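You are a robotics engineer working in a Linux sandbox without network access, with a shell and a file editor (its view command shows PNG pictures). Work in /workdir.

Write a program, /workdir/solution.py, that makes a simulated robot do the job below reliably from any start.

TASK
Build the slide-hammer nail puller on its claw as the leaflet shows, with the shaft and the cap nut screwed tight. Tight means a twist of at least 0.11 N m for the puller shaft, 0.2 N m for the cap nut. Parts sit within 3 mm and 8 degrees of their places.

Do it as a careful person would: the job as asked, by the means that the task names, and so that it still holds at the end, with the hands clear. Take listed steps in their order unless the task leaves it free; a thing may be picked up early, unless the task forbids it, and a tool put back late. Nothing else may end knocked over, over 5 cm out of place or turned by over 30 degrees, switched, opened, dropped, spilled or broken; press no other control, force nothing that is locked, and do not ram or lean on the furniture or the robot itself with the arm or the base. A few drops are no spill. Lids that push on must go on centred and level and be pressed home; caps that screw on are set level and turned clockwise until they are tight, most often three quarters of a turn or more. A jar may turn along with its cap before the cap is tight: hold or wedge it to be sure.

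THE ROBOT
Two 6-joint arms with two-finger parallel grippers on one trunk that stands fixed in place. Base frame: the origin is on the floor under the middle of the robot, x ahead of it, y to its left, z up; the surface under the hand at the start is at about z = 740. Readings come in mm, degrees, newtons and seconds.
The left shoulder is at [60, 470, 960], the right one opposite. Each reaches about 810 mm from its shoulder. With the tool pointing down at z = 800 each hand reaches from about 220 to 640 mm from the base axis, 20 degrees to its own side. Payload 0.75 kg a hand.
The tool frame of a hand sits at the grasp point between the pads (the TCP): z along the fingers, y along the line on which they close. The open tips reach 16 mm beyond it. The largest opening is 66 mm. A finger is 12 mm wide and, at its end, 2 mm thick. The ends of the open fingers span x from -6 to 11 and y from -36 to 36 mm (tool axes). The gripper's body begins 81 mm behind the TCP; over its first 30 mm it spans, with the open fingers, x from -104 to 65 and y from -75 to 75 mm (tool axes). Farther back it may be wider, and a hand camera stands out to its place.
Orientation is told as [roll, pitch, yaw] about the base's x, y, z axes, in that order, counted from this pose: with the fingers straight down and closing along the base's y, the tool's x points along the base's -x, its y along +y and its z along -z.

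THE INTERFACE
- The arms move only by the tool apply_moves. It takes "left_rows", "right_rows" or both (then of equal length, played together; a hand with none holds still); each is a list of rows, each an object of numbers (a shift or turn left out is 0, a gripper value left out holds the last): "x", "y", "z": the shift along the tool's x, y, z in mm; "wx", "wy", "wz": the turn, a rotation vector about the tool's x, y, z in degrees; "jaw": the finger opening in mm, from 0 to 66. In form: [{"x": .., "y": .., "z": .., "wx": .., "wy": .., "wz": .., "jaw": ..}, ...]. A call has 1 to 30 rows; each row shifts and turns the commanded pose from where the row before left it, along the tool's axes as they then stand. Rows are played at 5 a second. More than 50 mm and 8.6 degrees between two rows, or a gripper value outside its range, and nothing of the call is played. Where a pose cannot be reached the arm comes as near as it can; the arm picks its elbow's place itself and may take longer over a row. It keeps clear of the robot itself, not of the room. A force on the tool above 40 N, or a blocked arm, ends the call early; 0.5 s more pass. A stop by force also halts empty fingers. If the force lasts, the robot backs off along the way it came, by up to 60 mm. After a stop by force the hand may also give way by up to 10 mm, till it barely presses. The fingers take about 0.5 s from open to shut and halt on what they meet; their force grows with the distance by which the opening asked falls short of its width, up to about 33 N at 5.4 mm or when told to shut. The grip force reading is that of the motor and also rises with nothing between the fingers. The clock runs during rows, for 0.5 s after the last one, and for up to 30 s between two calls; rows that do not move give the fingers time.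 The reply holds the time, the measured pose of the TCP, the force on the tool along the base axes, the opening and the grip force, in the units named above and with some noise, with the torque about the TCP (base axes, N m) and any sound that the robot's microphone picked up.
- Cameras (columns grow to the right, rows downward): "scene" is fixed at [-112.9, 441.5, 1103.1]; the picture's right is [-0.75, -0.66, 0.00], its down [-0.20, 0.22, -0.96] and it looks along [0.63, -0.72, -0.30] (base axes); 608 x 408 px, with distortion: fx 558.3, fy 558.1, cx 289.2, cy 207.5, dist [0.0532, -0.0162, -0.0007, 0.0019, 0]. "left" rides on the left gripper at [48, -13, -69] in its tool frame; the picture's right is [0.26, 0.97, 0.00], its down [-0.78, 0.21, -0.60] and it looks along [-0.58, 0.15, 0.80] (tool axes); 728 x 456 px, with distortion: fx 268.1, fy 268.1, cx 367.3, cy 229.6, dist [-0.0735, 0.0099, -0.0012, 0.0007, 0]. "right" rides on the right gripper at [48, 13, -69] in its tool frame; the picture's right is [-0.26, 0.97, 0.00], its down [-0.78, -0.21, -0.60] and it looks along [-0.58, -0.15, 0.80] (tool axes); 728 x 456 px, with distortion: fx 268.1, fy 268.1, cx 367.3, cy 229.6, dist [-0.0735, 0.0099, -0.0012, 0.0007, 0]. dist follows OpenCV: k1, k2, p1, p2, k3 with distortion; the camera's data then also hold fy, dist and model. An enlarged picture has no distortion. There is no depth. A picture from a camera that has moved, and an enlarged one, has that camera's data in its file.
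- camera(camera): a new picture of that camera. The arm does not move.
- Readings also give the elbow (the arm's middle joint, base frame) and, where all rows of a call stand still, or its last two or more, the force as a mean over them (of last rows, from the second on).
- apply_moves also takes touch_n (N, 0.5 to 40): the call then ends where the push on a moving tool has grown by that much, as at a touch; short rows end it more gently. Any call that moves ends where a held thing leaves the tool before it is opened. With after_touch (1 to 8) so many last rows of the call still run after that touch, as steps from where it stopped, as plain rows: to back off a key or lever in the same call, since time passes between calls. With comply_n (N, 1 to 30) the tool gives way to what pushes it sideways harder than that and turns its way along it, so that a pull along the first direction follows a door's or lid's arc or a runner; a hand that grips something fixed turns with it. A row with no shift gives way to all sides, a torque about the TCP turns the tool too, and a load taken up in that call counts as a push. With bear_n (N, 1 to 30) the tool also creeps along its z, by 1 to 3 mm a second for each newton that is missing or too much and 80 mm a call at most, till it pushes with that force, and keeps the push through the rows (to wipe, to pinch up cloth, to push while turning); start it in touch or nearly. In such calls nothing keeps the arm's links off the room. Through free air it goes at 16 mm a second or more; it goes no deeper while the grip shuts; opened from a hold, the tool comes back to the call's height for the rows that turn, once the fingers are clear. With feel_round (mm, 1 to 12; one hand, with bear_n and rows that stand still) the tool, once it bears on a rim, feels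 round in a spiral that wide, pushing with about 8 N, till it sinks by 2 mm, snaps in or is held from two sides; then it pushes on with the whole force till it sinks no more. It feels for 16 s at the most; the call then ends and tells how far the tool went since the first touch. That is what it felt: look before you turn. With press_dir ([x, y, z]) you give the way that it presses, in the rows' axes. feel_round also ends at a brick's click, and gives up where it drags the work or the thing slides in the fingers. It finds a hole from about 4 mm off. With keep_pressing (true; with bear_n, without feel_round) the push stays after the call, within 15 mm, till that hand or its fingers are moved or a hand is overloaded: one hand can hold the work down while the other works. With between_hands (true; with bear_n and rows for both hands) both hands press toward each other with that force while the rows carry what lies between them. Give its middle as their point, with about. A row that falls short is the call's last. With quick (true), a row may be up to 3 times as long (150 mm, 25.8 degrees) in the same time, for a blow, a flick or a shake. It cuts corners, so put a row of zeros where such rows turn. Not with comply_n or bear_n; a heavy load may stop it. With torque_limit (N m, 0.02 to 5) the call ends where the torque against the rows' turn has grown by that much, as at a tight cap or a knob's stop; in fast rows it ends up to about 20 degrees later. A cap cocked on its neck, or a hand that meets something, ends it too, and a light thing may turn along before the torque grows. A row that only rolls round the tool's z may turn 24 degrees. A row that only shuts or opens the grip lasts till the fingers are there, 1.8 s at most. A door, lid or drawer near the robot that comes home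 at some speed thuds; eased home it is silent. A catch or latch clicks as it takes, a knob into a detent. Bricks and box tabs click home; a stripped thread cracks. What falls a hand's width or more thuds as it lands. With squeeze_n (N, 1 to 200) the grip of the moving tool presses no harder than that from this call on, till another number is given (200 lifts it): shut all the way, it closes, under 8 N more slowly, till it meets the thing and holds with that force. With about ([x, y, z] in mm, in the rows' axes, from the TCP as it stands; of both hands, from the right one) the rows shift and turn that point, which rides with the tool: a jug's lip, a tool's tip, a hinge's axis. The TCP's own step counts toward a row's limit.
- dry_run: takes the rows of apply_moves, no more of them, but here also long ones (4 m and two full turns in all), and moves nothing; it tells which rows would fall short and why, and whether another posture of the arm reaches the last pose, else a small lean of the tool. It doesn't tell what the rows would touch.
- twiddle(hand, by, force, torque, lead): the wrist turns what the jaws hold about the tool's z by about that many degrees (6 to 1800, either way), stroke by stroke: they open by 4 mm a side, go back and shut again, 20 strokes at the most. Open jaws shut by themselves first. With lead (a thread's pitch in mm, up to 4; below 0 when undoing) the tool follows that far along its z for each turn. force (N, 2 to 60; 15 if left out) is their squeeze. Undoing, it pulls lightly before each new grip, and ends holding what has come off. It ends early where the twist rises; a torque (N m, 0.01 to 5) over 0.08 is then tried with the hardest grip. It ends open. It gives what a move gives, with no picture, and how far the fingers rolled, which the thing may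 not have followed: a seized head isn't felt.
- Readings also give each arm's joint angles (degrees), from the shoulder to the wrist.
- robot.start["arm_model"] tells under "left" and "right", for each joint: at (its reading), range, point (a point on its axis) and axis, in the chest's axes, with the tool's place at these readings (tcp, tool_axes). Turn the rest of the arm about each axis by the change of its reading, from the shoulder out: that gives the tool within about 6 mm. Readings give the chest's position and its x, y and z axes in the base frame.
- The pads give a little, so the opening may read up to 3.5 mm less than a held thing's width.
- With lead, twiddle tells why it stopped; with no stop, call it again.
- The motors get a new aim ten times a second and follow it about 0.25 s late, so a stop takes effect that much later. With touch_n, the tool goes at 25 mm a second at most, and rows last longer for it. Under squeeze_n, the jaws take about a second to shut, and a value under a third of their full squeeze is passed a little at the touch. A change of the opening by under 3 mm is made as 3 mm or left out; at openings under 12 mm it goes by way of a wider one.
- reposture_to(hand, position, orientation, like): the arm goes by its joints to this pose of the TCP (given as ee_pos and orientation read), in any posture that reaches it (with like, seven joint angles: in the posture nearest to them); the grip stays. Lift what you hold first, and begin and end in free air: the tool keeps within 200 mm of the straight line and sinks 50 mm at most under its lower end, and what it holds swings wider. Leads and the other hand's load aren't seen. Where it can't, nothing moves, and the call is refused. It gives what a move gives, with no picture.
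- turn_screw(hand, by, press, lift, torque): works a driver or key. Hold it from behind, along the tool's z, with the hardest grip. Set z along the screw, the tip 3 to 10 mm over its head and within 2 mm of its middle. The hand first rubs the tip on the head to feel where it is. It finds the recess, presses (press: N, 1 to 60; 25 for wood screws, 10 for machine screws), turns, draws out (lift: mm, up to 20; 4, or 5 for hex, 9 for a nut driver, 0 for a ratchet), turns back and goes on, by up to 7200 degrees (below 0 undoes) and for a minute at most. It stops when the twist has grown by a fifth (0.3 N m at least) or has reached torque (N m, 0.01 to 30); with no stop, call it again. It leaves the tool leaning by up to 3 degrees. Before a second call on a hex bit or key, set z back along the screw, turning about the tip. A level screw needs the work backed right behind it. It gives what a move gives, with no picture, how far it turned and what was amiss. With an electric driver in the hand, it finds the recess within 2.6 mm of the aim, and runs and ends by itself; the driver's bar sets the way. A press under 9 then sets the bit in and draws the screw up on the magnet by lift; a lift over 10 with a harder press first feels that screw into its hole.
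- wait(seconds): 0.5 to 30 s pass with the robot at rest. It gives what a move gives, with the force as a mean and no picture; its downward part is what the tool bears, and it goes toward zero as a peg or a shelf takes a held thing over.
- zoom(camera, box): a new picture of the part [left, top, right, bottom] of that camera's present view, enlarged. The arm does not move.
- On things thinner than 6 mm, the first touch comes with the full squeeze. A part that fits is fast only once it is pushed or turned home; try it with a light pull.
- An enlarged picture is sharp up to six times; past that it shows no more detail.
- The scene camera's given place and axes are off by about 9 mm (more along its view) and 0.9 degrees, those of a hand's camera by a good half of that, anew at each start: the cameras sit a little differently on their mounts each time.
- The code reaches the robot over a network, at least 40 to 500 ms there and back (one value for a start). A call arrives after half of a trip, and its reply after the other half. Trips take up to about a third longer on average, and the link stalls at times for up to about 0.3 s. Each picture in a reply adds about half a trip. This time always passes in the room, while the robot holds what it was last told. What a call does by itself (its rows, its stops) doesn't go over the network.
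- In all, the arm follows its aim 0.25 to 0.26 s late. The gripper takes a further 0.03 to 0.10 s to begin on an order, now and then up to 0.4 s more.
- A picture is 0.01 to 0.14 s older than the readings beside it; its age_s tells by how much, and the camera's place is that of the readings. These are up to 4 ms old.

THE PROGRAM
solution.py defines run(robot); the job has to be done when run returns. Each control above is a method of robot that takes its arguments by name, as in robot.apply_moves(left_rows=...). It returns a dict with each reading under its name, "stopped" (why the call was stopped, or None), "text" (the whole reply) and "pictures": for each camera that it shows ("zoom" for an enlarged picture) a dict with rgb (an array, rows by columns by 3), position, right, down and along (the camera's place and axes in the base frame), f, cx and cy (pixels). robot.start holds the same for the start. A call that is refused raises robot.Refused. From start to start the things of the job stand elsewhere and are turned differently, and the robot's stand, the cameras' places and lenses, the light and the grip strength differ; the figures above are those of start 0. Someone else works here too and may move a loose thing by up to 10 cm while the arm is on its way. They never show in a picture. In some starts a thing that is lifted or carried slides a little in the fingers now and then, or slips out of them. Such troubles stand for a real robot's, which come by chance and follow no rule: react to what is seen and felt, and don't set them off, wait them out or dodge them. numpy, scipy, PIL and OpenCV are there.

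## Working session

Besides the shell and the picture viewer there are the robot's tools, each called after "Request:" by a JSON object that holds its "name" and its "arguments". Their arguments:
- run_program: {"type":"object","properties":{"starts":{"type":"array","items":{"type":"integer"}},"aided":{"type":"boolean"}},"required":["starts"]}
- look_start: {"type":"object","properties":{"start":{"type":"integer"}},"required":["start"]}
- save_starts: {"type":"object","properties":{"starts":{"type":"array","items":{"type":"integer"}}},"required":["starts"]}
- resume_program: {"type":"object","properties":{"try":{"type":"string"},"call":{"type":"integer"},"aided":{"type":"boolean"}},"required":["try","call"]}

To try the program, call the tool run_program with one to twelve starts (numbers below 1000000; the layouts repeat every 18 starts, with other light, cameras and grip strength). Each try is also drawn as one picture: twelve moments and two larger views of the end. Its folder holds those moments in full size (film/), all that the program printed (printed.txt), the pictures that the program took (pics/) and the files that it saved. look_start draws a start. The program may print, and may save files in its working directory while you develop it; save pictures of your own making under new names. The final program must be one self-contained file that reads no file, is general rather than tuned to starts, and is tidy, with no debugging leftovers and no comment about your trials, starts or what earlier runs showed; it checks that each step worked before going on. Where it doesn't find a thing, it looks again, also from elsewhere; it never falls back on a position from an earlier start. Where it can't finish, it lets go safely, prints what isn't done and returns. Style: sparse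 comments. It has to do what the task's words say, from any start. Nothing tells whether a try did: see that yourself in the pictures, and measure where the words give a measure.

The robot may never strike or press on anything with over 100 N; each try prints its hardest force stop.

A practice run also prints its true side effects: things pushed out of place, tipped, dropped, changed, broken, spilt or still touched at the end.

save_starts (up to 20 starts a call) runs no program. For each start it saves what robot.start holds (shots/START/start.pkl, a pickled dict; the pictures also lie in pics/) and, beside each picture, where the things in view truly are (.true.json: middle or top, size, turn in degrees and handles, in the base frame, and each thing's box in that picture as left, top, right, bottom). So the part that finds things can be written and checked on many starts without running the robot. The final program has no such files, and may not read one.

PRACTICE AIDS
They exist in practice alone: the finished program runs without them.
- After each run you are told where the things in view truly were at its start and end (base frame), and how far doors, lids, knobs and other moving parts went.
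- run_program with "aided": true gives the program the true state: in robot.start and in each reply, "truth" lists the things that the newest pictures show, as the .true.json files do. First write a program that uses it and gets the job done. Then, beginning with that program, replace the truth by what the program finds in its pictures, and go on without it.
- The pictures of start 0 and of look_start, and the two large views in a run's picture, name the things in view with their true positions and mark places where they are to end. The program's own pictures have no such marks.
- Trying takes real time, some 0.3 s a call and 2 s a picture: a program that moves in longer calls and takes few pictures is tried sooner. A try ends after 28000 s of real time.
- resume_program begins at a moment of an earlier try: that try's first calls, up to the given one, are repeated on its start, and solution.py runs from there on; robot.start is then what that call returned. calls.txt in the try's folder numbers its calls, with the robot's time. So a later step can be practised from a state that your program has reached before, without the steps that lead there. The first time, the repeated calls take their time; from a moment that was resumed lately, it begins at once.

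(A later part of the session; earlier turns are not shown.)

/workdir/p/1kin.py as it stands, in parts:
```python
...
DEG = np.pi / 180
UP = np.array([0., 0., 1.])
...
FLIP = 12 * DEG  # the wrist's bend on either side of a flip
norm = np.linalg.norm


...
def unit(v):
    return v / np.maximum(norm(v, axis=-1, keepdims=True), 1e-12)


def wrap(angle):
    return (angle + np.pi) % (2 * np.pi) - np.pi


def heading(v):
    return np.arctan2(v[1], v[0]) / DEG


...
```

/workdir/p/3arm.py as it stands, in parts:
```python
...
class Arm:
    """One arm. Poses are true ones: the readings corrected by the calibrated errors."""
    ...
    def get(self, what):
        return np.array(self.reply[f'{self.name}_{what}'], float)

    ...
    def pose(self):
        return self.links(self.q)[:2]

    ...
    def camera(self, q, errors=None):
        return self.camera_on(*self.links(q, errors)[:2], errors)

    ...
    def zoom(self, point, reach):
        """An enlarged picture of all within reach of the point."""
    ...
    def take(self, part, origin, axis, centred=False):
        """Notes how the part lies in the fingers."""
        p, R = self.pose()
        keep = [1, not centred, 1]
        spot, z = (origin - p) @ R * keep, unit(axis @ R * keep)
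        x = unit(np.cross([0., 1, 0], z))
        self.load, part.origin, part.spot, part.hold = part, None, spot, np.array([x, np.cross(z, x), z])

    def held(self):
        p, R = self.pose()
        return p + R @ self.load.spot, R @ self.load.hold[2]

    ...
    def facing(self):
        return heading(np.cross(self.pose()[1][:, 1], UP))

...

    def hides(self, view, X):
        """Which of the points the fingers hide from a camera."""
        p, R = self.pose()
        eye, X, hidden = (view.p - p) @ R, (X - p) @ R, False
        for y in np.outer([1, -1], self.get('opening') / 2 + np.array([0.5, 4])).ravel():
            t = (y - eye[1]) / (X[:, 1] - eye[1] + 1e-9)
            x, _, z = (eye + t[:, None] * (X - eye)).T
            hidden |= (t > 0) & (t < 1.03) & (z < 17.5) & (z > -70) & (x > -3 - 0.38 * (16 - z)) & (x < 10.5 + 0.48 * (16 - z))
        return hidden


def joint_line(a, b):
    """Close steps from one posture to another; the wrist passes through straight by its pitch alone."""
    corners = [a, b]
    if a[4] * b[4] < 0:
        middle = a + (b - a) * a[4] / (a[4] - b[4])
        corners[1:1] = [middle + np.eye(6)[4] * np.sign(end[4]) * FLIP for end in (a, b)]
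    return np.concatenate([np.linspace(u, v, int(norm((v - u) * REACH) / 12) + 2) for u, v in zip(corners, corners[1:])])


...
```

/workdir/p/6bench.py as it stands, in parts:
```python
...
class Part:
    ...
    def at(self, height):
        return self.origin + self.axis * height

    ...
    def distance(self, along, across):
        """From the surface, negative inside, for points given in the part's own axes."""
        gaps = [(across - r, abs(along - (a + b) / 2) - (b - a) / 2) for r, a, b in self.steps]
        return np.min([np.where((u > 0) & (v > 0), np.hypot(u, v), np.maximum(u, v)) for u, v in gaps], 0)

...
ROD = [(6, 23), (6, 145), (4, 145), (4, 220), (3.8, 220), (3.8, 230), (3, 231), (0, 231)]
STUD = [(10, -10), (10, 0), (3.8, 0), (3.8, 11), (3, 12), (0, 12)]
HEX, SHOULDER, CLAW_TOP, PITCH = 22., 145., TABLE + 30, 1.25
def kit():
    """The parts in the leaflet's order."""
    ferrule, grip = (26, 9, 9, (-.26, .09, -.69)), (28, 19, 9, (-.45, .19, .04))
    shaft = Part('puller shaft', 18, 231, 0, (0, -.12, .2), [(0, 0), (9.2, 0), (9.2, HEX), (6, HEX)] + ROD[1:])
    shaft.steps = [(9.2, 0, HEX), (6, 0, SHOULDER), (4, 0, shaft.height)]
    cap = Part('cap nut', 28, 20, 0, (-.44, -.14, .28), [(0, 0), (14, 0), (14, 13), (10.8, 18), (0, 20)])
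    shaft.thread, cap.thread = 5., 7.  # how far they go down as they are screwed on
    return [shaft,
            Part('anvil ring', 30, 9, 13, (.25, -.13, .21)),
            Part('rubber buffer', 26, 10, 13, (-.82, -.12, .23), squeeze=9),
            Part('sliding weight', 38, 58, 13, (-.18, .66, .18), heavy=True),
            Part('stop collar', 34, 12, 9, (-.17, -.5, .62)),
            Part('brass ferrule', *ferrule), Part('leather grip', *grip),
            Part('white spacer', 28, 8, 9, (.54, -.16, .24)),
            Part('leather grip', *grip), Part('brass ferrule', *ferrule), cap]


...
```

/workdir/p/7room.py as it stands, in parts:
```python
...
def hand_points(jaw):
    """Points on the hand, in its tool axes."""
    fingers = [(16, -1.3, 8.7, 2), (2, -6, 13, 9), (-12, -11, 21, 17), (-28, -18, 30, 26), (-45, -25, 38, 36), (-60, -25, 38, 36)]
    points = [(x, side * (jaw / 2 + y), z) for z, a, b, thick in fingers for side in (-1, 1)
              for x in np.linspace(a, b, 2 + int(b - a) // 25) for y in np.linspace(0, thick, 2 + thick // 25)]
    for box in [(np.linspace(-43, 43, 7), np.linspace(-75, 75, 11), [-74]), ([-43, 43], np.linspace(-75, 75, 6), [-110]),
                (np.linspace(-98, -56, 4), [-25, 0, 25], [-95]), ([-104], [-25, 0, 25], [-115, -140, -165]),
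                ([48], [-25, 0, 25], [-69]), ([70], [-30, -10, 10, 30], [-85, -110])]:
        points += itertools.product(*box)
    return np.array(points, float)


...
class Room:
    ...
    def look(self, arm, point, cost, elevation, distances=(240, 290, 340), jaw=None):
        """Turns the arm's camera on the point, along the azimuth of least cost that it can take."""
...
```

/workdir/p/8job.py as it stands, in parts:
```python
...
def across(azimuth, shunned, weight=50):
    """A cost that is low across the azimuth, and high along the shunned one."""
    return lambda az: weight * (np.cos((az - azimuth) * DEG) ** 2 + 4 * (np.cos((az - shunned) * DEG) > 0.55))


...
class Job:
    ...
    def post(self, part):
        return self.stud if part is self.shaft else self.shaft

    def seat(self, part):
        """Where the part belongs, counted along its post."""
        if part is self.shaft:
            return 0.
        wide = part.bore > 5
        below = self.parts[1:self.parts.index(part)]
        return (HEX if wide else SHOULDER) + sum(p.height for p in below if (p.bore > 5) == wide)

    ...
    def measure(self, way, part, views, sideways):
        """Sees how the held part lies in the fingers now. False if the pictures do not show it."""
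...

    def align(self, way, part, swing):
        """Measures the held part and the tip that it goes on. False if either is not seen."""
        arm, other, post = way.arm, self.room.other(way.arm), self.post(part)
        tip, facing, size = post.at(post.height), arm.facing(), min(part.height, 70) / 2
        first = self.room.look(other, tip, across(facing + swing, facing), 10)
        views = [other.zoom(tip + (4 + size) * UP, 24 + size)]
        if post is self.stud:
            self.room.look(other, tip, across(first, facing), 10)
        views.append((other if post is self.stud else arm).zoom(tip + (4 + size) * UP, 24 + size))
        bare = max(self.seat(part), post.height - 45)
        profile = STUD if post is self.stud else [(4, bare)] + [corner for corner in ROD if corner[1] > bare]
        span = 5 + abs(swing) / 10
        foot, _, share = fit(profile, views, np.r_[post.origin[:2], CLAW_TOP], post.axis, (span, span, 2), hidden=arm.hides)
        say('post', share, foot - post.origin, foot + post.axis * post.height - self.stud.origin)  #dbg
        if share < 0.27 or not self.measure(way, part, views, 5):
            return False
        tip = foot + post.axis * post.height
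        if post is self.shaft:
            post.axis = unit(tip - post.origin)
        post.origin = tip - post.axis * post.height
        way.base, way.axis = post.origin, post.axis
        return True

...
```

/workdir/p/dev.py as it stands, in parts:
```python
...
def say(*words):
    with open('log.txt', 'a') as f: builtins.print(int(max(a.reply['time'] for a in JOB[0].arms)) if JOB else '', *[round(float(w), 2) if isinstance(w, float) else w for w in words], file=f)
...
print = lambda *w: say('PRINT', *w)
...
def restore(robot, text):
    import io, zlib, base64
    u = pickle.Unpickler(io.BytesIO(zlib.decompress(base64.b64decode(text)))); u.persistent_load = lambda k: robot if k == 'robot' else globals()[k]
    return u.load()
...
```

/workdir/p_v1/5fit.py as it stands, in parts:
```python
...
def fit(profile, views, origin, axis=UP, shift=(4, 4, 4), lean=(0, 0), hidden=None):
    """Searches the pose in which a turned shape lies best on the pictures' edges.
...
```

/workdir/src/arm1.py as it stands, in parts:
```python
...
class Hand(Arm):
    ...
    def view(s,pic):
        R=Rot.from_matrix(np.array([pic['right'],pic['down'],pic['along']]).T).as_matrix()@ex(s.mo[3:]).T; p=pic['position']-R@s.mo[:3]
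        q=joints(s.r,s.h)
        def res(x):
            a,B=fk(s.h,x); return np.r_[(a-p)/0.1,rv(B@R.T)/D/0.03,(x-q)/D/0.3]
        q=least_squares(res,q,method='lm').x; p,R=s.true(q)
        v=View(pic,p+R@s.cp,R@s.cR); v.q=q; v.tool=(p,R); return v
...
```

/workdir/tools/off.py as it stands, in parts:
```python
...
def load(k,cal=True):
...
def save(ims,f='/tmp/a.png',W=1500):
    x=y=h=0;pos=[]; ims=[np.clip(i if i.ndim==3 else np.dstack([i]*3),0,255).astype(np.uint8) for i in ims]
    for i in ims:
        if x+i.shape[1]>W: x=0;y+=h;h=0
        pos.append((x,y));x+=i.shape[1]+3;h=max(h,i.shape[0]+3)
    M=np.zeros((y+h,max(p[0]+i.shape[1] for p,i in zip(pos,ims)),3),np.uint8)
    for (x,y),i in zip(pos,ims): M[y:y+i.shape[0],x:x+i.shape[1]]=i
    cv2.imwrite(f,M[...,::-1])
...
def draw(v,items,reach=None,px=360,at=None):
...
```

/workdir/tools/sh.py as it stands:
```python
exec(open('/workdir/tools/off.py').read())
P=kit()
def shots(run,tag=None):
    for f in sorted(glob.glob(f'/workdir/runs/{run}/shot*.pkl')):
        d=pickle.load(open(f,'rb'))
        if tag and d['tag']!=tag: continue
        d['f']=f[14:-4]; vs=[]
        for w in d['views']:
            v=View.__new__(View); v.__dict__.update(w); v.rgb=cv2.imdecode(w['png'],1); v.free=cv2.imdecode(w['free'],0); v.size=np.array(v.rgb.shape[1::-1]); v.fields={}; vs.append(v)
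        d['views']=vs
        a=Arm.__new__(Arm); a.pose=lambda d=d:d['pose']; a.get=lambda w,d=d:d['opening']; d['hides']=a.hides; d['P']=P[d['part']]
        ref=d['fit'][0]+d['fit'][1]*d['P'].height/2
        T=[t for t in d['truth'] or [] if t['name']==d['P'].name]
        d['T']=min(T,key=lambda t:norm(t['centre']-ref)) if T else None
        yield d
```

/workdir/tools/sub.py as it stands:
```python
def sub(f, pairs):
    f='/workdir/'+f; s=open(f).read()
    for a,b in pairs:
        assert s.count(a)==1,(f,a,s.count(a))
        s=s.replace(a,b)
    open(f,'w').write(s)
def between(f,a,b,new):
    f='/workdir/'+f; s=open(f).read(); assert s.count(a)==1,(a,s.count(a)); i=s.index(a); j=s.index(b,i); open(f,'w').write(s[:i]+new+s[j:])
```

View /tmp/a.png

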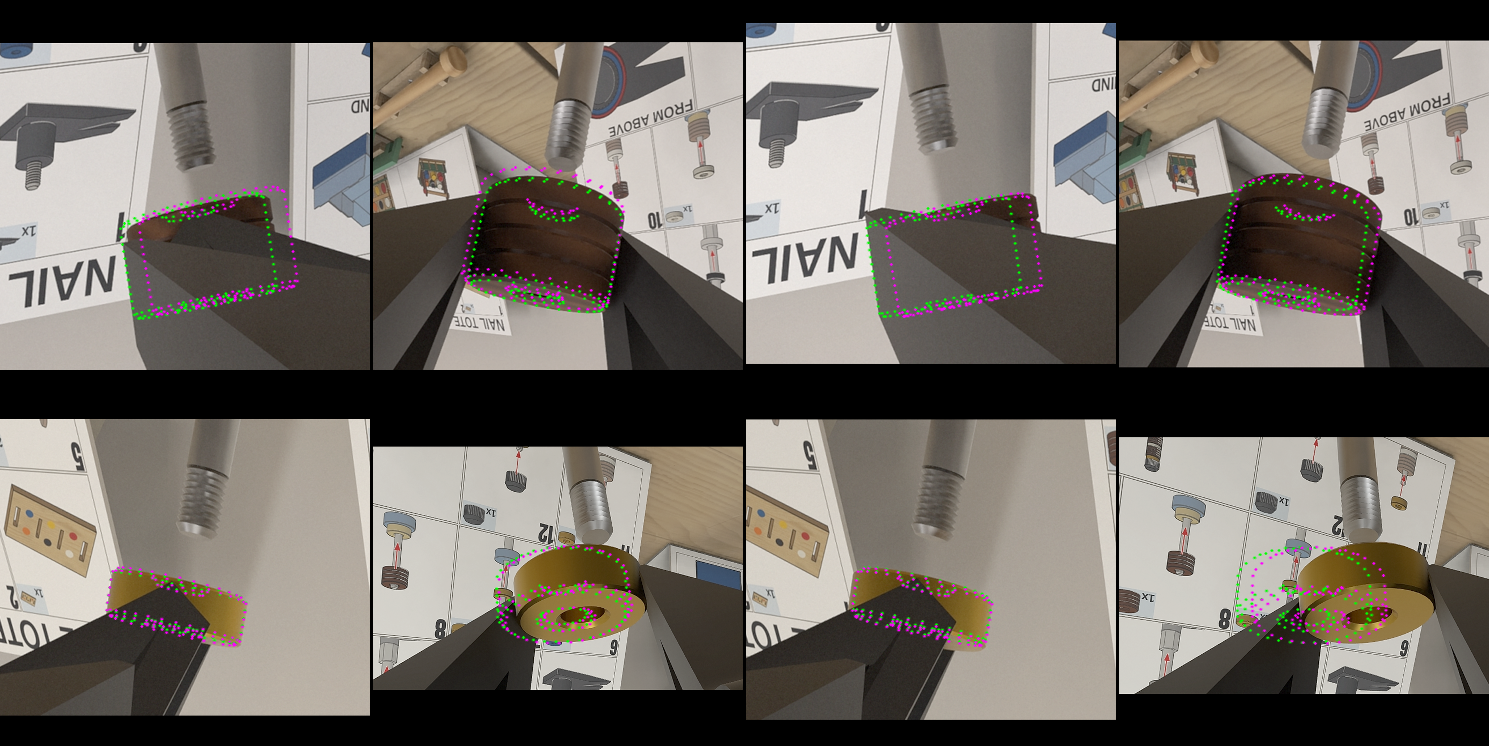

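```bash
cd /workdir && cat > tools/al.py <<'E'
exec(open('/workdir/tools/sh.py').read())
import base64,os,re
def state(run,n=-1):
    fs=sorted(glob.glob(f'/workdir/runs/{run}/state*.z'),key=lambda f:int(re.findall(r'state(\d+)',f)[0]))
    return restore(None,base64.b64encode(open(fs[n],'rb').read()))
def holder(d,job):
    a=Arm.__new__(Arm); a.pose=lambda:d['pose']; a.get=lambda w:d['opening']; a.load=d['P']; a.take(d['P'],*d['guess']); return a
E
cat > /tmp/t2.py <<'E'
exec(open('/workdir/tools/al.py').read())
for s in sys.argv[1:]:
    run=f'025_start{s}'; job=state(run,3); post=job.shaft; print('==',s); seen=set()
    for d in shots(run,'align'):
        if d['part']==0 or d['part'] in seen: continue
        seen.add(d['part']); a=holder(d,job); part=job.parts[d['part']]
        bare=max(job.seat(part),post.height-45); profile=[(4,bare)]+[c for c in ROD if c[1]>bare]
        F=[fit(profile,[v],post.origin,post.axis,(4,4,3),hidden=a.hides) for v in d['views']]
        tips=[f[0]+post.axis*231 for f in F]; rays=[unit(t-v.p) for t,v in zip(tips,d['views'])]; n=unit(np.cross(*rays)); n*=np.sign(n[2])
        print(part.name[:7],d['arm'][0],'rel',round(wrap((heading(rays[0])-a.facing())*DEG)/DEG),'el',[round(np.arcsin(-r[2])/DEG) for r in rays],'sh',np.round([f[2]*100 for f in F]),'mis',round((tips[0]-tips[1])@n,1),end=' | ' if d['part']%2 else '\n')
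    print()
E
(python /tmp/t2.py 32 28 > /tmp/o1 & python /tmp/t2.py 19 35 > /tmp/o2; wait; cat /tmp/o1 /tmp/o2)
```

```text
== 32
anvil r r rel -94 el [9, 23] sh [56. 76.] mis 0.9 | rubber  r rel -94 el [9, 24] sh [55.  0.] mis -0.0
sliding r rel -94 el [9, 34] sh [61. 63.] mis 0.4 | stop co r rel -86 el [9, 46] sh [42. 48.] mis 1.6
brass f r rel -95 el [9, 35] sh [39.  0.] mis -0.2 | 
== 28
anvil r l rel 90 el [9, 27] sh [60. 60.] mis -0.3 | rubber  l rel 90 el [9, 24] sh [66. 66.] mis -1.1
sliding r rel -94 el [8, 33] sh [57. 56.] mis -0.5 | stop co r rel -96 el [7, 46] sh [45. 37.] mis 2.0
brass f r rel -96 el [7, 43] sh [39. 51.] mis 0.3 | leather l rel 94 el [8, 27] sh [54. 67.] mis 0.1
white s r rel -88 el [8, 46] sh [57. 44.] mis 0.5 | leather r rel -96 el [8, 35] sh [40. 59.] mis 0.3
brass f r rel -96 el [8, 43] sh [41. 51.] mis -0.2 | cap nut r rel -96 el [7, 48] sh [49. 49.] mis 6.2

== 19
anvil r r rel -94 el [9, 27] sh [54. 70.] mis 0.6 | rubber  l rel 91 el [10, 18] sh [57. 66.] mis -1.3
sliding r rel -94 el [9, 38] sh [57. 55.] mis 2.5 | stop co r rel -115 el [9, 48] sh [62. 42.] mis 4.3
brass f l rel 94 el [10, 23] sh [55. 51.] mis -0.2 | leather r rel -95 el [9, 49] sh [42. 50.] mis 3.9
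white s r rel -94 el [9, 46] sh [41. 44.] mis 0.4 | leather r rel -95 el [9, 50] sh [43. 50.] mis 3.2
brass f r rel -95 el [9, 48] sh [43. 50.] mis -0.4 | cap nut r rel -95 el [9, 52] sh [47. 47.] mis 6.1

== 35
anvil r r rel -87 el [10, 20] sh [52. 69.] mis 0.1 | rubber  r rel -87 el [9, 20] sh [57. 69.] mis 1.7
sliding r rel -86 el [8, 30] sh [56. 60.] mis 1.6 | stop co r rel -108 el [10, 41] sh [52. 44.] mis 1.0
brass f r rel -89 el [9, 42] sh [41. 51.] mis -0.6 | leather r rel -88 el [9, 40] sh [48. 48.] mis -0.1
white s r rel -89 el [9, 41] sh [46. 49.] mis -0.4 | leather r rel -88 el [9, 42] sh [48. 55.] mis -0.2
brass f r rel -88 el [9, 42] sh [49. 47.] mis 2.9 | cap nut r rel -88 el [9, 32] sh [53. 65.] mis 2.4
```

```bash
cd /workdir && cat > /tmp/ed.py <<'E'
exec(open('/workdir/tools/sub.py').read())
between('/workdir/p/3arm.py','    def hides(self, view, X):','def joint_line','''    def hides(self, view, X, load=False):
        """Which of the points the fingers, and if asked the held part too, hide from a camera."""
        p, R = self.pose()
        sight = (X[:, None] + np.arange(0, 60, 1.5)[:, None] * unit(view.p - X)[:, None] - p) @ R
        x, y, z = np.moveaxis(sight, 2, 0)
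        low, high, thick = (np.interp(-z, -FINGER[:, 0], column) for column in FINGER.T[1:])
        y = abs(y) - self.get('opening') / 2
        hidden = (z < 17.5) & (x > low - 1.5) & (x < high + 1.5) & (y > -0.3) & (y < thick + 2)
        if load:
            own = (sight - self.load.spot) @ self.load.hold.T
            hidden |= self.load.distance(own[..., 2], norm(own[..., :2], axis=2)) < 1
        return hidden.any(1)


''')
sub('/workdir/p/1kin.py',[("norm = np.linalg.norm\n","""FINGER = np.array([(16, -1.3, 8.7, 2), (2, -6, 13, 9), (-12, -11, 21, 17), (-28, -18, 30, 26), (-45, -25, 38, 36),
                   (-60, -25, 38, 36)])  # along the tool's z: the least and greatest x, and the thickness
norm = np.linalg.norm
""")])
sub('/workdir/p/7room.py',[("""    fingers = [(16, -1.3, 8.7, 2), (2, -6, 13, 9), (-12, -11, 21, 17), (-28, -18, 30, 26), (-45, -25, 38, 36), (-60, -25, 38, 36)]\n""",""),
("in fingers for side","in FINGER for side"),("2 + thick // 25","2 + int(thick) // 25")])
E
cat tools/sub.py; python /tmp/ed.py; sed -n '/def hides/,/^def joint_line/p' p/3arm.py | tail -5
cat > /tmp/t1.py <<'E'
exec(open('/workdir/tools/al.py').read())
ims=[]
for s,ns in ((28,(26,23)),(32,(21,15))):
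  for d in shots(f'025_start{s}','align'):
    if int(d['f'][-2:]) not in ns: continue
    o,a,_=d['fit']; h=holder(d,None)
    for v in d['views']:
        uv=np.dstack(np.meshgrid(np.arange(0,v.size[0],4),np.arange(0,v.size[1],4))).reshape(-1,2)
        ray=unit(np.c_[(uv-v.centre)/v.focal,np.ones(len(uv))]@v.R.T); X=v.p+ray*(norm(o-v.p)+12)
        m=h.hides(v,X).reshape(-1,len(np.arange(0,v.size[0],4))); m=cv2.resize(m.astype(np.uint8),tuple(v.size),interpolation=0)
        e=m!=cv2.erode(m,np.ones((3,3))); v.rgb=v.rgb.copy(); v.rgb[e]=(255,255,0)
        ims.append(draw(v,[(d['P'].profile,o,a)],reach=40,px=370,at=o-5*UP))
save(ims)
E
python /tmp/t1.py
```

```text
def sub(f, pairs):
    f='/workdir/'+f; s=open(f).read()
    for a,b in pairs:
        assert s.count(a)==1,(f,a,s.count(a))
        s=s.replace(a,b)
    open(f,'w').write(s)
def between(f,a,b,new):
    f='/workdir/'+f; s=open(f).read(); assert s.count(a)==1,(a,s.count(a)); i=s.index(a); j=s.index(b,i); open(f,'w').write(s[:i]+new+s[j:])
            hidden |= (t > 0) & (t < 1.03) & (z < 17.5) & (z > -70) & (x > -3 - 0.38 * (16 - z)) & (x < 10.5 + 0.48 * (16 - z))
        return hidden


def joint_line(a, b):Traceback (most recent call last):
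  File "/tmp/ed.py", line 2, in <module>
    between('/workdir/p/3arm.py','    def hides(self, view, X):','def joint_line','''    def hides(self, view, X, load=False):
    ~~~~~~~^^^^^^^^^^^^^^^^^^^^^^^^^^^^^^^^^^^^^^^^^^^^^^^^^^^^^^^^^^^^^^^^^^^^^^^^^^^^^^^^^^^^^^^^^^^^^^^^^^^^^^^^^^^^^^^^^^^
            """Which of the points the fingers, and if asked the held part too, hide from a camera."""
            ^^^^^^^^^^^^^^^^^^^^^^^^^^^^^^^^^^^^^^^^^^^^^^^^^^^^^^^^^^^^^^^^^^^^^^^^^^^^^^^^^^^^^^^^^^
    ...<11 lines>...
    
    
    ''')
    ^^^^
  File "<string>", line 8, in between
FileNotFoundError: [Errno 2] No such file or directory: '/workdir//workdir/p/3arm.py'
```

View /tmp/a.png

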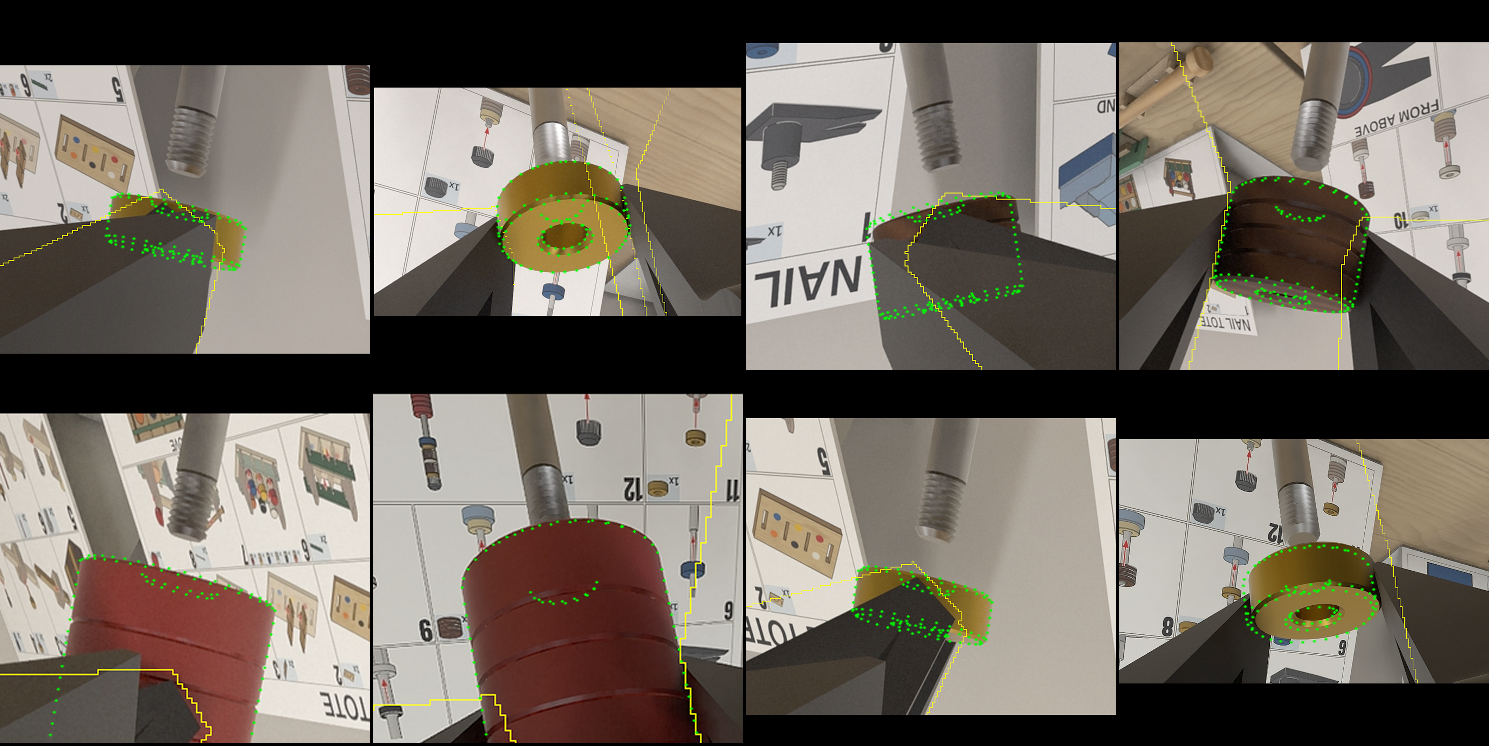

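```bash
cd /workdir && sed -i "s#'/workdir/p/#'p/#g" /tmp/ed.py && python /tmp/ed.py && python /tmp/t1.py
```

```text
(no output)
```

View /tmp/a.png

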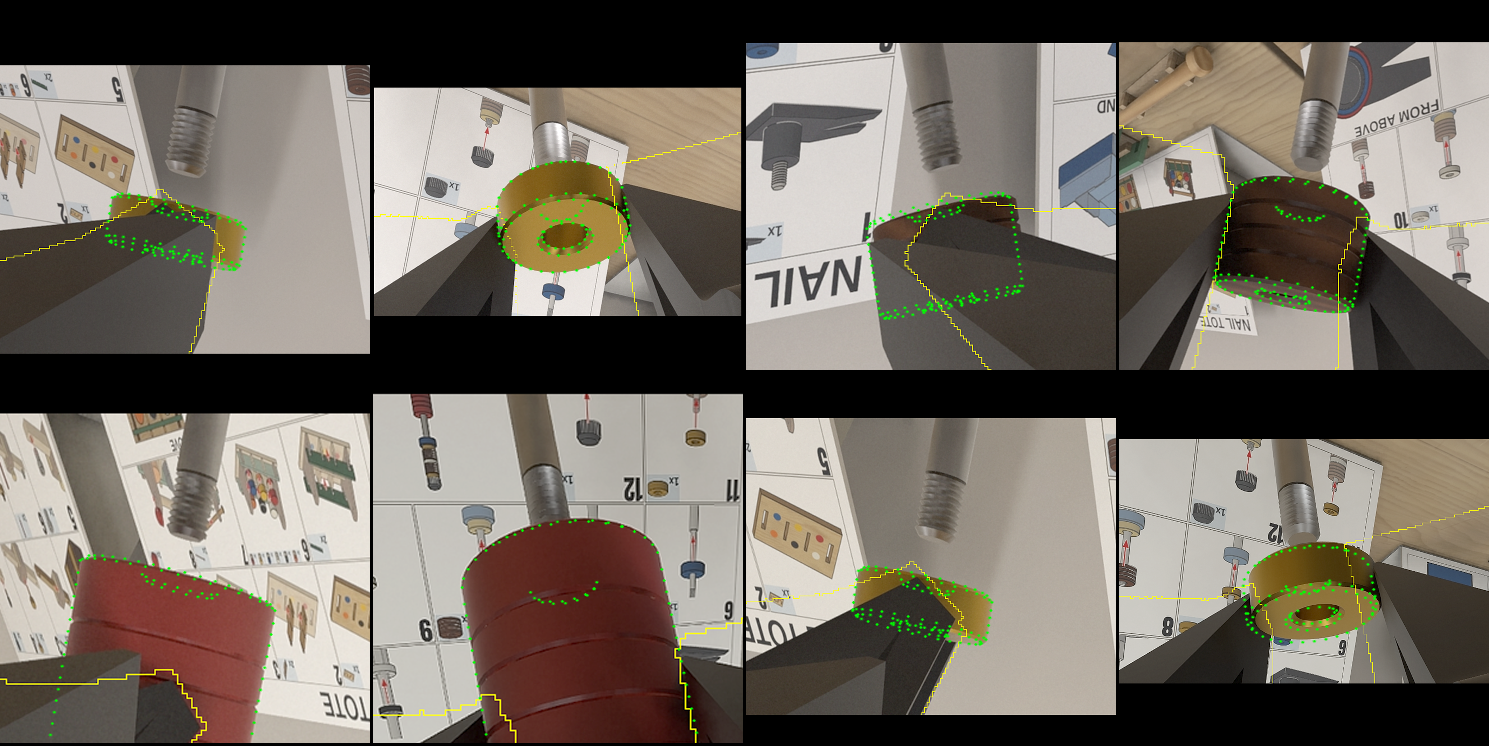

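```bash
cd /workdir && cat > /tmp/ed.py <<'E'
exec(open('/workdir/tools/sub.py').read())
between('p/8job.py','    def align(self, way, part, swing):','        tip = foot + post.axis * post.height','''    def top_profile(self, part):
        """The top of the part's post, with the ring that is to lie under the part if that is up there."""
        if part is self.shaft:
            return STUD
        seat, below = self.seat(part), self.parts[self.parts.index(part) - 1]
        bare = max(seat, self.shaft.height - 45)
        ring = [(below.radius, seat - below.height), (below.radius, seat - .8), (below.radius - .8, seat)] * (seat == bare)
        return ring + [(4, bare)] + [corner for corner in ROD if corner[1] > bare]

    def align(self, way, part, swing):
        """Measures the held part and the tip that it goes on. False if either is not seen."""
        arm, other, post = way.arm, self.room.other(way.arm), self.post(part)
        tip, facing, size = post.at(post.height), arm.facing(), min(part.height, 70) / 2
        first = self.room.look(other, tip, across(facing + swing, facing), 10, jaw=66)
        views = [other.zoom(tip + (size - 2) * UP, 30 + size)]
        if post is self.stud:
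            self.room.look(other, tip, across(first, facing), 10)
        views.append((other if post is self.stud else arm).zoom(tip + (size - 2) * UP, 30 + size))
        if not self.measure(way, part, views, 5):
            return False
        span = 5 + abs(swing) / 10
        foot, _, share = fit(self.top_profile(part), views, np.r_[post.origin[:2], CLAW_TOP], post.axis, (span, span, 2),
                             hidden=lambda view, X: arm.hides(view, X, load=True))
        say('post', share, foot - post.origin, foot + post.axis * post.height - self.stud.origin)  #dbg
        if share < 0.27:
            return False
''')
E
python /tmp/ed.py; cat > /tmp/t2.py <<'E'
exec(open('/workdir/tools/al.py').read())
for s in sys.argv[1:]:
    run=f'025_start{s}'; job=state(run,3); post=job.shaft; print('==',s,end=' '); seen=set()
    for d in shots(run,'align'):
        if d['part']==0 or d['part'] in seen: continue
        seen.add(d['part']); a=holder(d,job); part=job.parts[d['part']]
        o,ax,sh=fit(part.profile,d['views'],*a.held(),(5,5,9),(2,2),a.hides); a.take(d['P'],o,ax)
        f,_,sp=fit(job.top_profile(part),d['views'],np.r_[post.origin[:2],CLAW_TOP],post.axis,(5,5,2),hidden=lambda v,X:a.hides(v,X,True))
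        print(d['part'],d['arm'][0],int(sh*100),((o-d['guess'][0])@d['pose'][1]).round().astype(int),int(sp*100),f-post.origin,end=' | ')
    print()
E
(python /tmp/t2.py 32 28 27 29 20 > /tmp/o1 & python /tmp/t2.py 19 35 31 23 22 > /tmp/o2; wait; cat /tmp/o1 /tmp/o2 | sed 's/  */ /g; s/\[ /[/g')
```

```text
== 32 1 r 54 [-1 0 1] 59 [-0.1 0.2 -0. ] | 2 r 64 [-1 1 1] 62 [0.2 -0.4 -0.1] | 3 r 61 [0 0 0] 67 [-0.1 -0.6 -0. ] | 4 r 62 [-1 0 1] 52 [-0.3 -0.1 -0.3] | 5 r 58 [0 0 0] 53 [-0.6 -0.4 0.1] | 
== 28 1 l 52 [-1 1 1] 57 [-0. 0.7 -0.7] | 2 l 54 [-2 2 2] 59 [0.3 0.1 -0.8] | 3 r 48 [0 0 0] 60 [0.2 -0.3 -1.6] | 4 r 58 [0 0 -1] 49 [-0.5 -0.5 0.3] | 5 r 64 [-1 1 0] 47 [-1.1 -1. 0.4] | 6 l 48 [-2 1 1] 60 [-0.1 -0.5 -0.4] | 7 r 54 [0 0 -1] 57 [-0.9 -0.8 0.1] | 8 r 64 [-1 0 -2] 49 [-0.9 -0.9 0.3] | 9 r 60 [-1 0 -1] 50 [-0.8 -0.8 0.7] | 10 r 51 [-1 1 -2] 48 [-2. -1.3 1.2] | 
== 27 1 r 59 [0 1 1] 58 [-0.4 0.8 0.1] | 10 r 71 [-1 0 1] 64 [0. 2.6 1. ] | 2 r 59 [0 1 0] 59 [0. -0. 0.] | 3 r 62 [0 0 0] 61 [-0.3 -0.4 0. ] | 4 r 64 [-1 0 0] 67 [0.1 -0.1 -0.3] | 5 r 63 [0 0 0] 56 [-0.1 0.2 -0.2] | 6 r 67 [0 0 0] 61 [-0.2 0.2 0.9] | 7 r 61 [0 0 -1] 59 [-0.4 0.2 0.6] | 8 r 72 [0 0 -1] 58 [-0.3 0.3 0.9] | 9 r 68 [-1 1 0] 62 [-0.4 0.4 1. ] | 
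== 29 1 r 59 [-1 0 2] 61 [-0.1 0.1 -0.3] | 2 r 61 [-1 1 1] 59 [0. -0. 0.] | 3 r 64 [-1 0 0] 59 [-0.1 0.5 -1.2] | 4 l 62 [1 1 -1] 58 [-0.6 1.1 -0.1] | 5 r 60 [-2 1 1] 52 [-0.3 0.9 -1. ] | 6 r 69 [-1 1 0] 51 [-0.6 0.8 -0.6] | 7 r 54 [-1 1 1] 50 [-0.1 0.9 -1.3] | 8 r 67 [-1 0 0] 62 [-0.2 0.6 -1.2] | 9 r 61 [-1 1 0] 50 [-0.4 0.7 -0. ] | 10 r 70 [-2 0 1] 52 [-0.1 1. -0.5] | 
== 20 1 r 60 [0 0 0] 66 [0.1 -0.4 -0.2] | 2 r 62 [-1 1 1] 63 [-0. 0. -0.] | 3 r 60 [0 1 1] 62 [-0.1 -0.1 -0.5] | 4 r 63 [0 0 0] 54 [-0.4 0.8 0.1] | 5 r 66 [-1 1 0] 50 [-0.9 0.2 0.7] | 6 r 69 [0 0 -1] 50 [-0.9 0.2 -0.1] | 7 r 55 [0 1 0] 52 [-0.7 0.2 -0.1] | 8 r 70 [0 0 1] 62 [-0.5 0.3 0.3] | 9 r 61 [-1 1 1] 51 [-0.6 0.4 0.6] | 10 r 65 [-1 1 0] 62 [-0.6 0.3 1.1] | 
== 19 1 r 59 [-1 1 2] 56 [0.6 0.3 0.8] | 2 l 55 [1 0 0] 59 [-0.1 0. 0. ] | 3 r 57 [0 1 0] 58 [0.4 0.2 1.5] | 4 r 57 [0 1 0] 60 [0.5 1.6 -0. ] | 5 l 52 [0 1 0] 52 [-0.2 0.8 -0.6] | 6 r 65 [0 1 0] 54 [-0.1 0.9 0.1] | 7 r 51 [0 1 0] 50 [-0.2 0.8 0.1] | 8 r 68 [-1 1 0] 50 [-0.2 0.7 0.6] | 9 r 66 [-1 1 0] 56 [-0.6 0.8 0.5] | 10 r 67 [-1 1 0] 51 [-0.4 1.1 0.7] | 
== 35 1 r 57 [-1 0 2] 58 [-0.1 0.2 -1.1] | 2 r 60 [-1 1 1] 62 [0. 0. 0.] | 3 r 63 [0 0 1] 58 [-0.2 0.3 0.5] | 4 r 62 [0 0 1] 58 [-0.3 1. -0.1] | 5 r 66 [0 0 0] 49 [-1.1 0.7 0.2] | 6 r 70 [0 0 0] 53 [-1.3 0.6 0.1] | 7 r 52 [1 1 -1] 49 [-1.6 0.6 0.3] | 8 r 70 [0 0 0] 51 [-1.2 0.6 0.1] | 9 r 64 [0 0 0] 57 [-1.3 0.7 0.3] | 10 r 74 [-1 0 0] 59 [-1.2 0.5 0.3] | 
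== 31 1 r 55 [-1 0 1] 61 [-0.2 -0. -0.5] | 2 r 58 [-2 0 2] 63 [0. 0. 0.] | 3 r 62 [0 0 0] 62 [-0.6 0.3 -0.4] | 4 r 64 [0 0 0] 51 [-1.2 0.5 0. ] | 5 r 62 [-1 0 1] 59 [-0.4 0.4 -0.1] | 6 r 64 [-1 0 0] 56 [-0.6 0.7 -0.5] | 7 r 55 [-1 0 0] 57 [-0.3 1.3 0.8] | 8 l 61 [1 1 0] 48 [-0.8 0.9 -0.2] | 9 l 49 [1 1 0] 40 [-0.8 0.6 0. ] | 10 r 64 [-1 1 6] 53 [-1.1 1.1 1. ] | 
== 23 1 r 50 [-1 0 1] 56 [-0.4 -0.3 -0.4] | 2 r 61 [-1 1 2] 62 [-0. 0. -0.] | 3 r 58 [0 0 1] 65 [-0.5 -0.1 -0.2] | 4 r 63 [0 0 2] 52 [-0.1 0.7 -0.8] | 5 r 59 [0 0 1] 51 [-0.5 0.1 -1.1] | 6 l 57 [-1 1 0] 53 [-0.1 0. -0. ] | 7 r 54 [-1 0 0] 50 [-0.6 0.2 -0.3] | 8 r 66 [0 0 -1] 49 [-0.6 -0. -0. ] | 9 r 61 [1 0 2] 54 [0. 0.1 -0. ] | 10 r 68 [0 0 0] 54 [-0.7 0.5 0. ] | 
== 22 1 r 57 [-1 0 0] 60 [-0.1 0.1 0.5] | 2 r 62 [-1 0 1] 56 [0. 0. -0.1] | 3 r 65 [0 0 0] 63 [-0.4 -0.1 0.6] | 4 l 54 [-1 1 -1] 50 [-0.7 0.3 0.4] | 5 r 63 [0 1 0] 54 [-0.4 -0.1 0.3] | 6 r 69 [-1 0 1] 50 [-0.6 0.1 0.6] | 7 l 50 [-2 1 0] 48 [-0.9 0.2 -0.2] | 8 l 62 [0 1 -1] 53 [-0.6 0. -0.3] | 9 r 65 [0 0 -1] 53 [-0.6 -0.2 0.5] | 10 r 70 [-1 0 1] 56 [-0.6 0.2 0.7] | 
```

```bash
cd /workdir && for s in 35 27 23; do echo == $s; grep -v ' way ' runs/025_start$s/log.txt | sed -n '/STATE.*puller/,/STATE.*anvil/p' | grep -E 'stroke|reach|threaded|started|friction' | sed "s/puller shaft//; s/F \[/F[/; s/  */ /g; s/('puller sh', //; s/T \[[^]]*\]//; s/\.0//g; s/,//g" | cut -c1-190 | awk '{ if ($2=="stroke" && n++<9 && n>2) next; print }'; done
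```

```text
== 35
170 threaded [ 0. -2.3 5. ] right F[-9.4 -8. 5.2]  o 11 [[452 -149 891] 31 1 [775 1006])]
182 started right F[-2.1 -6.9 1.7]  o 8.5 [[450 -150 890] -103 0 [775 1006])]
195 reach right -1 65 109.18 -30.82 [-3.3 -4.2 -9.4]
207 friction [4. 4. 4. 4. 5. 4.]
223 stroke [4 1 -3 4 0 3] [-0. -0.5 0.2] [-0.3 0.8 -0.4] right F[-2.6 -5.7 1.3]  o 11.2 [[451 -150 890] 117 0 [774 1005])]
241 stroke [8 0 -3 4 5 4] [ 0.5 -0.5 -0.5] [-1.4 0.9 -0.8] right F[-1.9 -5.3 0.9]  o 11.2 [[450 -149 889] -20 0 [774 1005])]
380 stroke [4 4 4 8 7 8] [-0.3 -0.9 -0.2] [-1.3 0.2 -0.7] right F[-1. -4.7 0.1]  o 11.2 [[449 -150 886] 41 0 [770 1001])]
389 stroke [13] [ 0.4 -0.5 -0.8] [-0.8 -1.9 -0.8] right F[ 6.6 1.9 -4.5]  o 11 [[450 -151 886] 41 0 [770 1001])]
407 reach right 1 50 144.18 44.18 [-3. -2.5 -9.1]
433 friction [11. 11. 11. 12. 12. 11. 11. 9. 7. 6. 6. 6. 6. 4. 3. 0. 3. 3. 3. 3.]
446 stroke [-10 -2 13 24 19 43 51] [ 0.6 -0.2 0.4] [-1. 1.3 0.2] right F[ 5.4 3.7 -4.4]  o 17.5 [[450 -149 886] 28 0 [770 1001])]
== 27
221 threaded [2.4 4.8 7.4] right F[-7. -6.9 5.2]  o 11.1 [[452 -149 891] 27 1 [775 1006])]
232 started right F[ 0.7 -3.9 1.9]  o 8.9 [[449 -150 890] -106 0 [775 1006])]
244 reach right -1 55 108.98 -312 [-3.5 -4.2 -9.2]
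254 friction [4. 4. 4. 6. 6. 6.]
268 stroke [4 -1 -5 -1 0 6] [-0.7 -0.4 -1.6] [-2.1 2.2 -2. ] right F[-2.4 -4.3 -0.5]  o 11.5 [[451 -150 890] 115 0 [774 1005])]
284 stroke [-1 -1 -3 -1 2 10] [ 0.5 -0.8 -1. ] [-2. 2.3 -1.7] right F[-2. -3.5 -2.1]  o 11.5 [[451 -150 889] -22 0 [774 1005])]
408 stroke [1 2 6 3 3 12] [-0.6 -0.2 -1. ] [-0.2 0.4 -2.2] right F[-2.2 -3.3 2. ]  o 11.5 [[450 -150 886] 39 0 [770 1001])]
417 stroke [8] [-0.8 0.1 -1.2] [-1.1 0. -1.1] right F[ 4.6 1.8 -1.8]  o 11.5 [[450 -150 886] 37 0 [770 1001])]
432 reach right 1 50 148.98 48.98 [-2.8 -1.4 -8. ]
452 friction [11. 10. 10. 10. 10. 9. 9. 5. 4. 1. 1. 1. 5. 5. 5. 4. 5. 4. 0. 0.]
464 stroke [2 3 -9 1 14 20 19 49 42] [2.4 0.9 0.1] [-1.1 2.4 0.3] right F[ 4.7 2.8 -3.6]  o 17.8 [[450 -149 886] 26 0 [770 1001])]
== 23
234 threaded [1.2 1.6 6.3] right F[-5.8 -6.7 4.4]  o 11.1 [[452 -100 891] 25 1 [775 1006])]
245 started right F[ 0.4 -7.7 1.6]  o 8.3 [[449 -100 890] -112 0 [775 1006])]
256 reach right -1 65 1136 -26.94 [-3.1 -2.5 -9.8]
265 friction [7. 3. 5. 5. 6. 7.]
277 stroke [5 5 -7 2 2 5] [-0.2 -0.2 0.7] [-0.4 0.1 -0.2] right F[-2.9 -5.9 1.4]  o 11.2 [[451 -100 890] 117 0 [774 1005])]
291 stroke [2 3 -5 4 2 3] [-1.5 1.1 0. ] [-0.3 0. -0.6] right F[-2.2 -6.4 0.3]  o 11.2 [[451 -100 889] -17 0 [774 1005])]
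398 stroke [0 4 -3 10 10] [-0.1 0. -0.1] [-2.1 0.6 -0.7] right F[-1.2 -3.8 -0.4]  o 11.1 [[449 -99 886] 38 0 [770 1001])]
414 reach right 1 50 1386 486 [-4.1 -2.8 -9.1]
430 friction [ 5. 7. 11. 11. 11. 10. 9. 10. 6. 5. 5. 5. 5. 3. 5. 2. 2. 2.]
440 stroke [18 12 16 18 19 44 41] [-1. 0.5 -0.6] [-1.6 1.4 -0.8] right F[ 6.6 3.1 -4.5]  o 17.7 [[451 -100 886] 24 0 [770 1001])]
```

```bash
cd /workdir && sed -n '/STATE.*anvil/,/STATE.*rubber/p' runs/025_start35/log.txt | sed "s/  */ /g; s/\[ /[/g" | cut -c1-170 | tail -32; grep -E ' post ' runs/025_start35/log.txt | cut -c1-80 | head -5; python - <<'E'
exec(open('/workdir/tools/sh.py').read())
for d in shots('025_start35'):
    print(d['f'][-2:],d['tag'],d['part'],[t['centre'] for t in d['truth'] if t['name']=='puller shaft'],end='; ')
    if d['part']>2: break
E
```

```text
510 way 227.0 [-0.1 -0. 1.5] [0.8 3.7 13.6] [-2.1 -3.7 0.1] 28.2
512 way 223.5 [-0.1 1.6 2. ] [0.9 3.7 13.6] [0.8 -0.6 2.7] 28.2
513 way 220.0 [-0.9 1.8 1.8] [0.9 2.9 13.6] [0.8 0.7 1.8] 28.2
515 way 206.2 [-0.9 1.1 2.2] [1.4 2.1 13.6] [0.1 0.7 2.2] 28.2
516 way 192.5 [-0.7 0.9 1.6] [1.7 1.7 13. ] [0.3 0. 2.1] 28.2
518 way 178.8 [-1.3 0.9 1.7] [1.9 1.5 12.5] [0.3 1. 2.2] 28.2
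519 way 165.0 [-2. 0.9 1.1] [2.3 1.2 12. ] [0.2 0.9 1.7] 28.2
521 way 161.0 [0.2 -2.9 0. ] [2.9 0.9 11.6] [-2.4 -3.5 -0.1] 28.2
522 way 157.0 [-0.3 -2.2 -0. ] [2.8 2.4 11.6] [-1.9 -4.1 -0.2] 28.2
523 way 153.0 [0.9 -1. -0.2] [3. 3.5 11.6] [-2.3 -3.8 -0.3] 28.2
525 way 149.0 [0.1 -0.7 -0.1] [2.5 4. 11.7] [-2.3 -5. 0.9] 28.2
526 way 145.5 [0.4 -0.2 0.5] [2.4 4.3 11.7] [-1.9 -3.4 -0.2] 28.2
527 way 142.0 [0.4 -0.4 0.9] [2.3 4.4 11.7] [-2.8 -4. -0.3] 28.2
529 way 138.5 [-0.3 0.3 0.3] [2.1 4.6 11.7] [-3.2 -4. 0.1] 28.2
530 way 135.0 [0.7 1.2 1.1] [2.2 4.4 11.7] [1.1 0.9 2.6] 28.2
531 way 123.4 [-0.3 0.8 1.8] [1.9 4. 11.7] [1. 0.4 1.1] 28.2
533 way 111.9 [-0.7 1.1 1. ] [2. 3.7 11.3] [0.7 0.3 1.3] 28.2
534 way 100.3 [-0.9 1. 1.3] [2.3 3.4 11.1] [1. -0.2 1.9] 28.2
535 way 88.8 [-0.6 -0.4 -0.1] [2.5 3.1 10.9] [1.7 1.6 1.4] 28.2
537 way 77.2 [0.2 -0.4 1.2] [2.7 3.2 10.9] [0.6 1.1 1.1] 28.2
538 way 65.7 [-0.3 -0.5 1.6] [2.7 3.3 10.7] [0.4 0.3 2.2] 28.2
540 way 54.1 [-0. -0.1 1. ] [2.8 3.5 10.3] [0.2 1. 1.2] 28.2
541 way 42.6 [-0.2 0. 0.6] [2.8 3.5 10.1] [0.8 0.4 1.6] 28.2
542 way 31.0 [-0.3 0.2 1.3] [2.8 3.5 10. ] [1.5 1.7 1.4] 28.2
544 way 27.3 [-0.6 -0.1 1.2] [2.9 3.5 9.8] [0.3 0.4 1.8] 28.2
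545 way 23.7 [-0.3 -0.2 0.1] [3.1 3.5 9.8] [-0.5 -1.5 2.8] 28.2
546 way 20.0 [0.6 0.6 3.7] [3.2 3.6 9.8] [-2.7 -2.9 5.1] 28.2
548 way 17.0 [1.7 1.3 6.4] [3. 3.4 9.8] [-4.4 -2.7 9.2] 28.2
548 down [1.7 1.3 1.4] anvil ring right F [-4.4 -2.7 9.2] T [-0.03, 0.11, 0.01] o 28.2 [('anvil rin', [451.0, -149.0, 797.0], 41.0, 0, [792.0, 801.0])]
553 seated 8 anvil ring share 0.55 moved None lean [0.1 0.1 -0. ]
553 sighted anvil ring 0.55 0.07 1.4
553 STATE 306 rubber buffer
138 post 0.49 [ 0.8 -0.3  0.5] [ 0.8 -0.3 12.5]
153 post 0.45 [-0.   0.1  0.3] [-0.   0.1 12.3]
493 post 0.58 [ 0.3  0.9 -1.9] [  0.3   0.9 229.1]
502 post 0.59 [ 0.  -0.3 -0. ] [  0.3   0.6 229.1]
586 post 0.62 [0.1 0.2 1.1] [  0.4   0.8 230.2]
00 confirm 0 [[286.0, -161.0, 760.0]]; 01 align 0 [[454.0, -145.0, 909.0]]; 02 align 0 [[452.0, -149.0, 905.0]]; 03 align 0 [[452.0, -149.0, 891.0]]; 04 seated 0 [[450.0, -149.0, 886.0]]; 05 confirm 1 [[450.0, -149.0, 886.0]]; 06 align 1 [[450.0, -149.0, 886.0]]; 07 align 1 [[450.0, -149.0, 886.0]]; 08 seated 1 [[450.0, -149.0, 886.0]]; 09 confirm 2 [[450.0, -149.0, 886.0]]; 10 align 2 [[450.0, -149.0, 886.0]]; 11 seated 2 [[450.0, -149.0, 886.0]]; 12 confirm 3 [[450.0, -149.0, 886.0]]; 
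```

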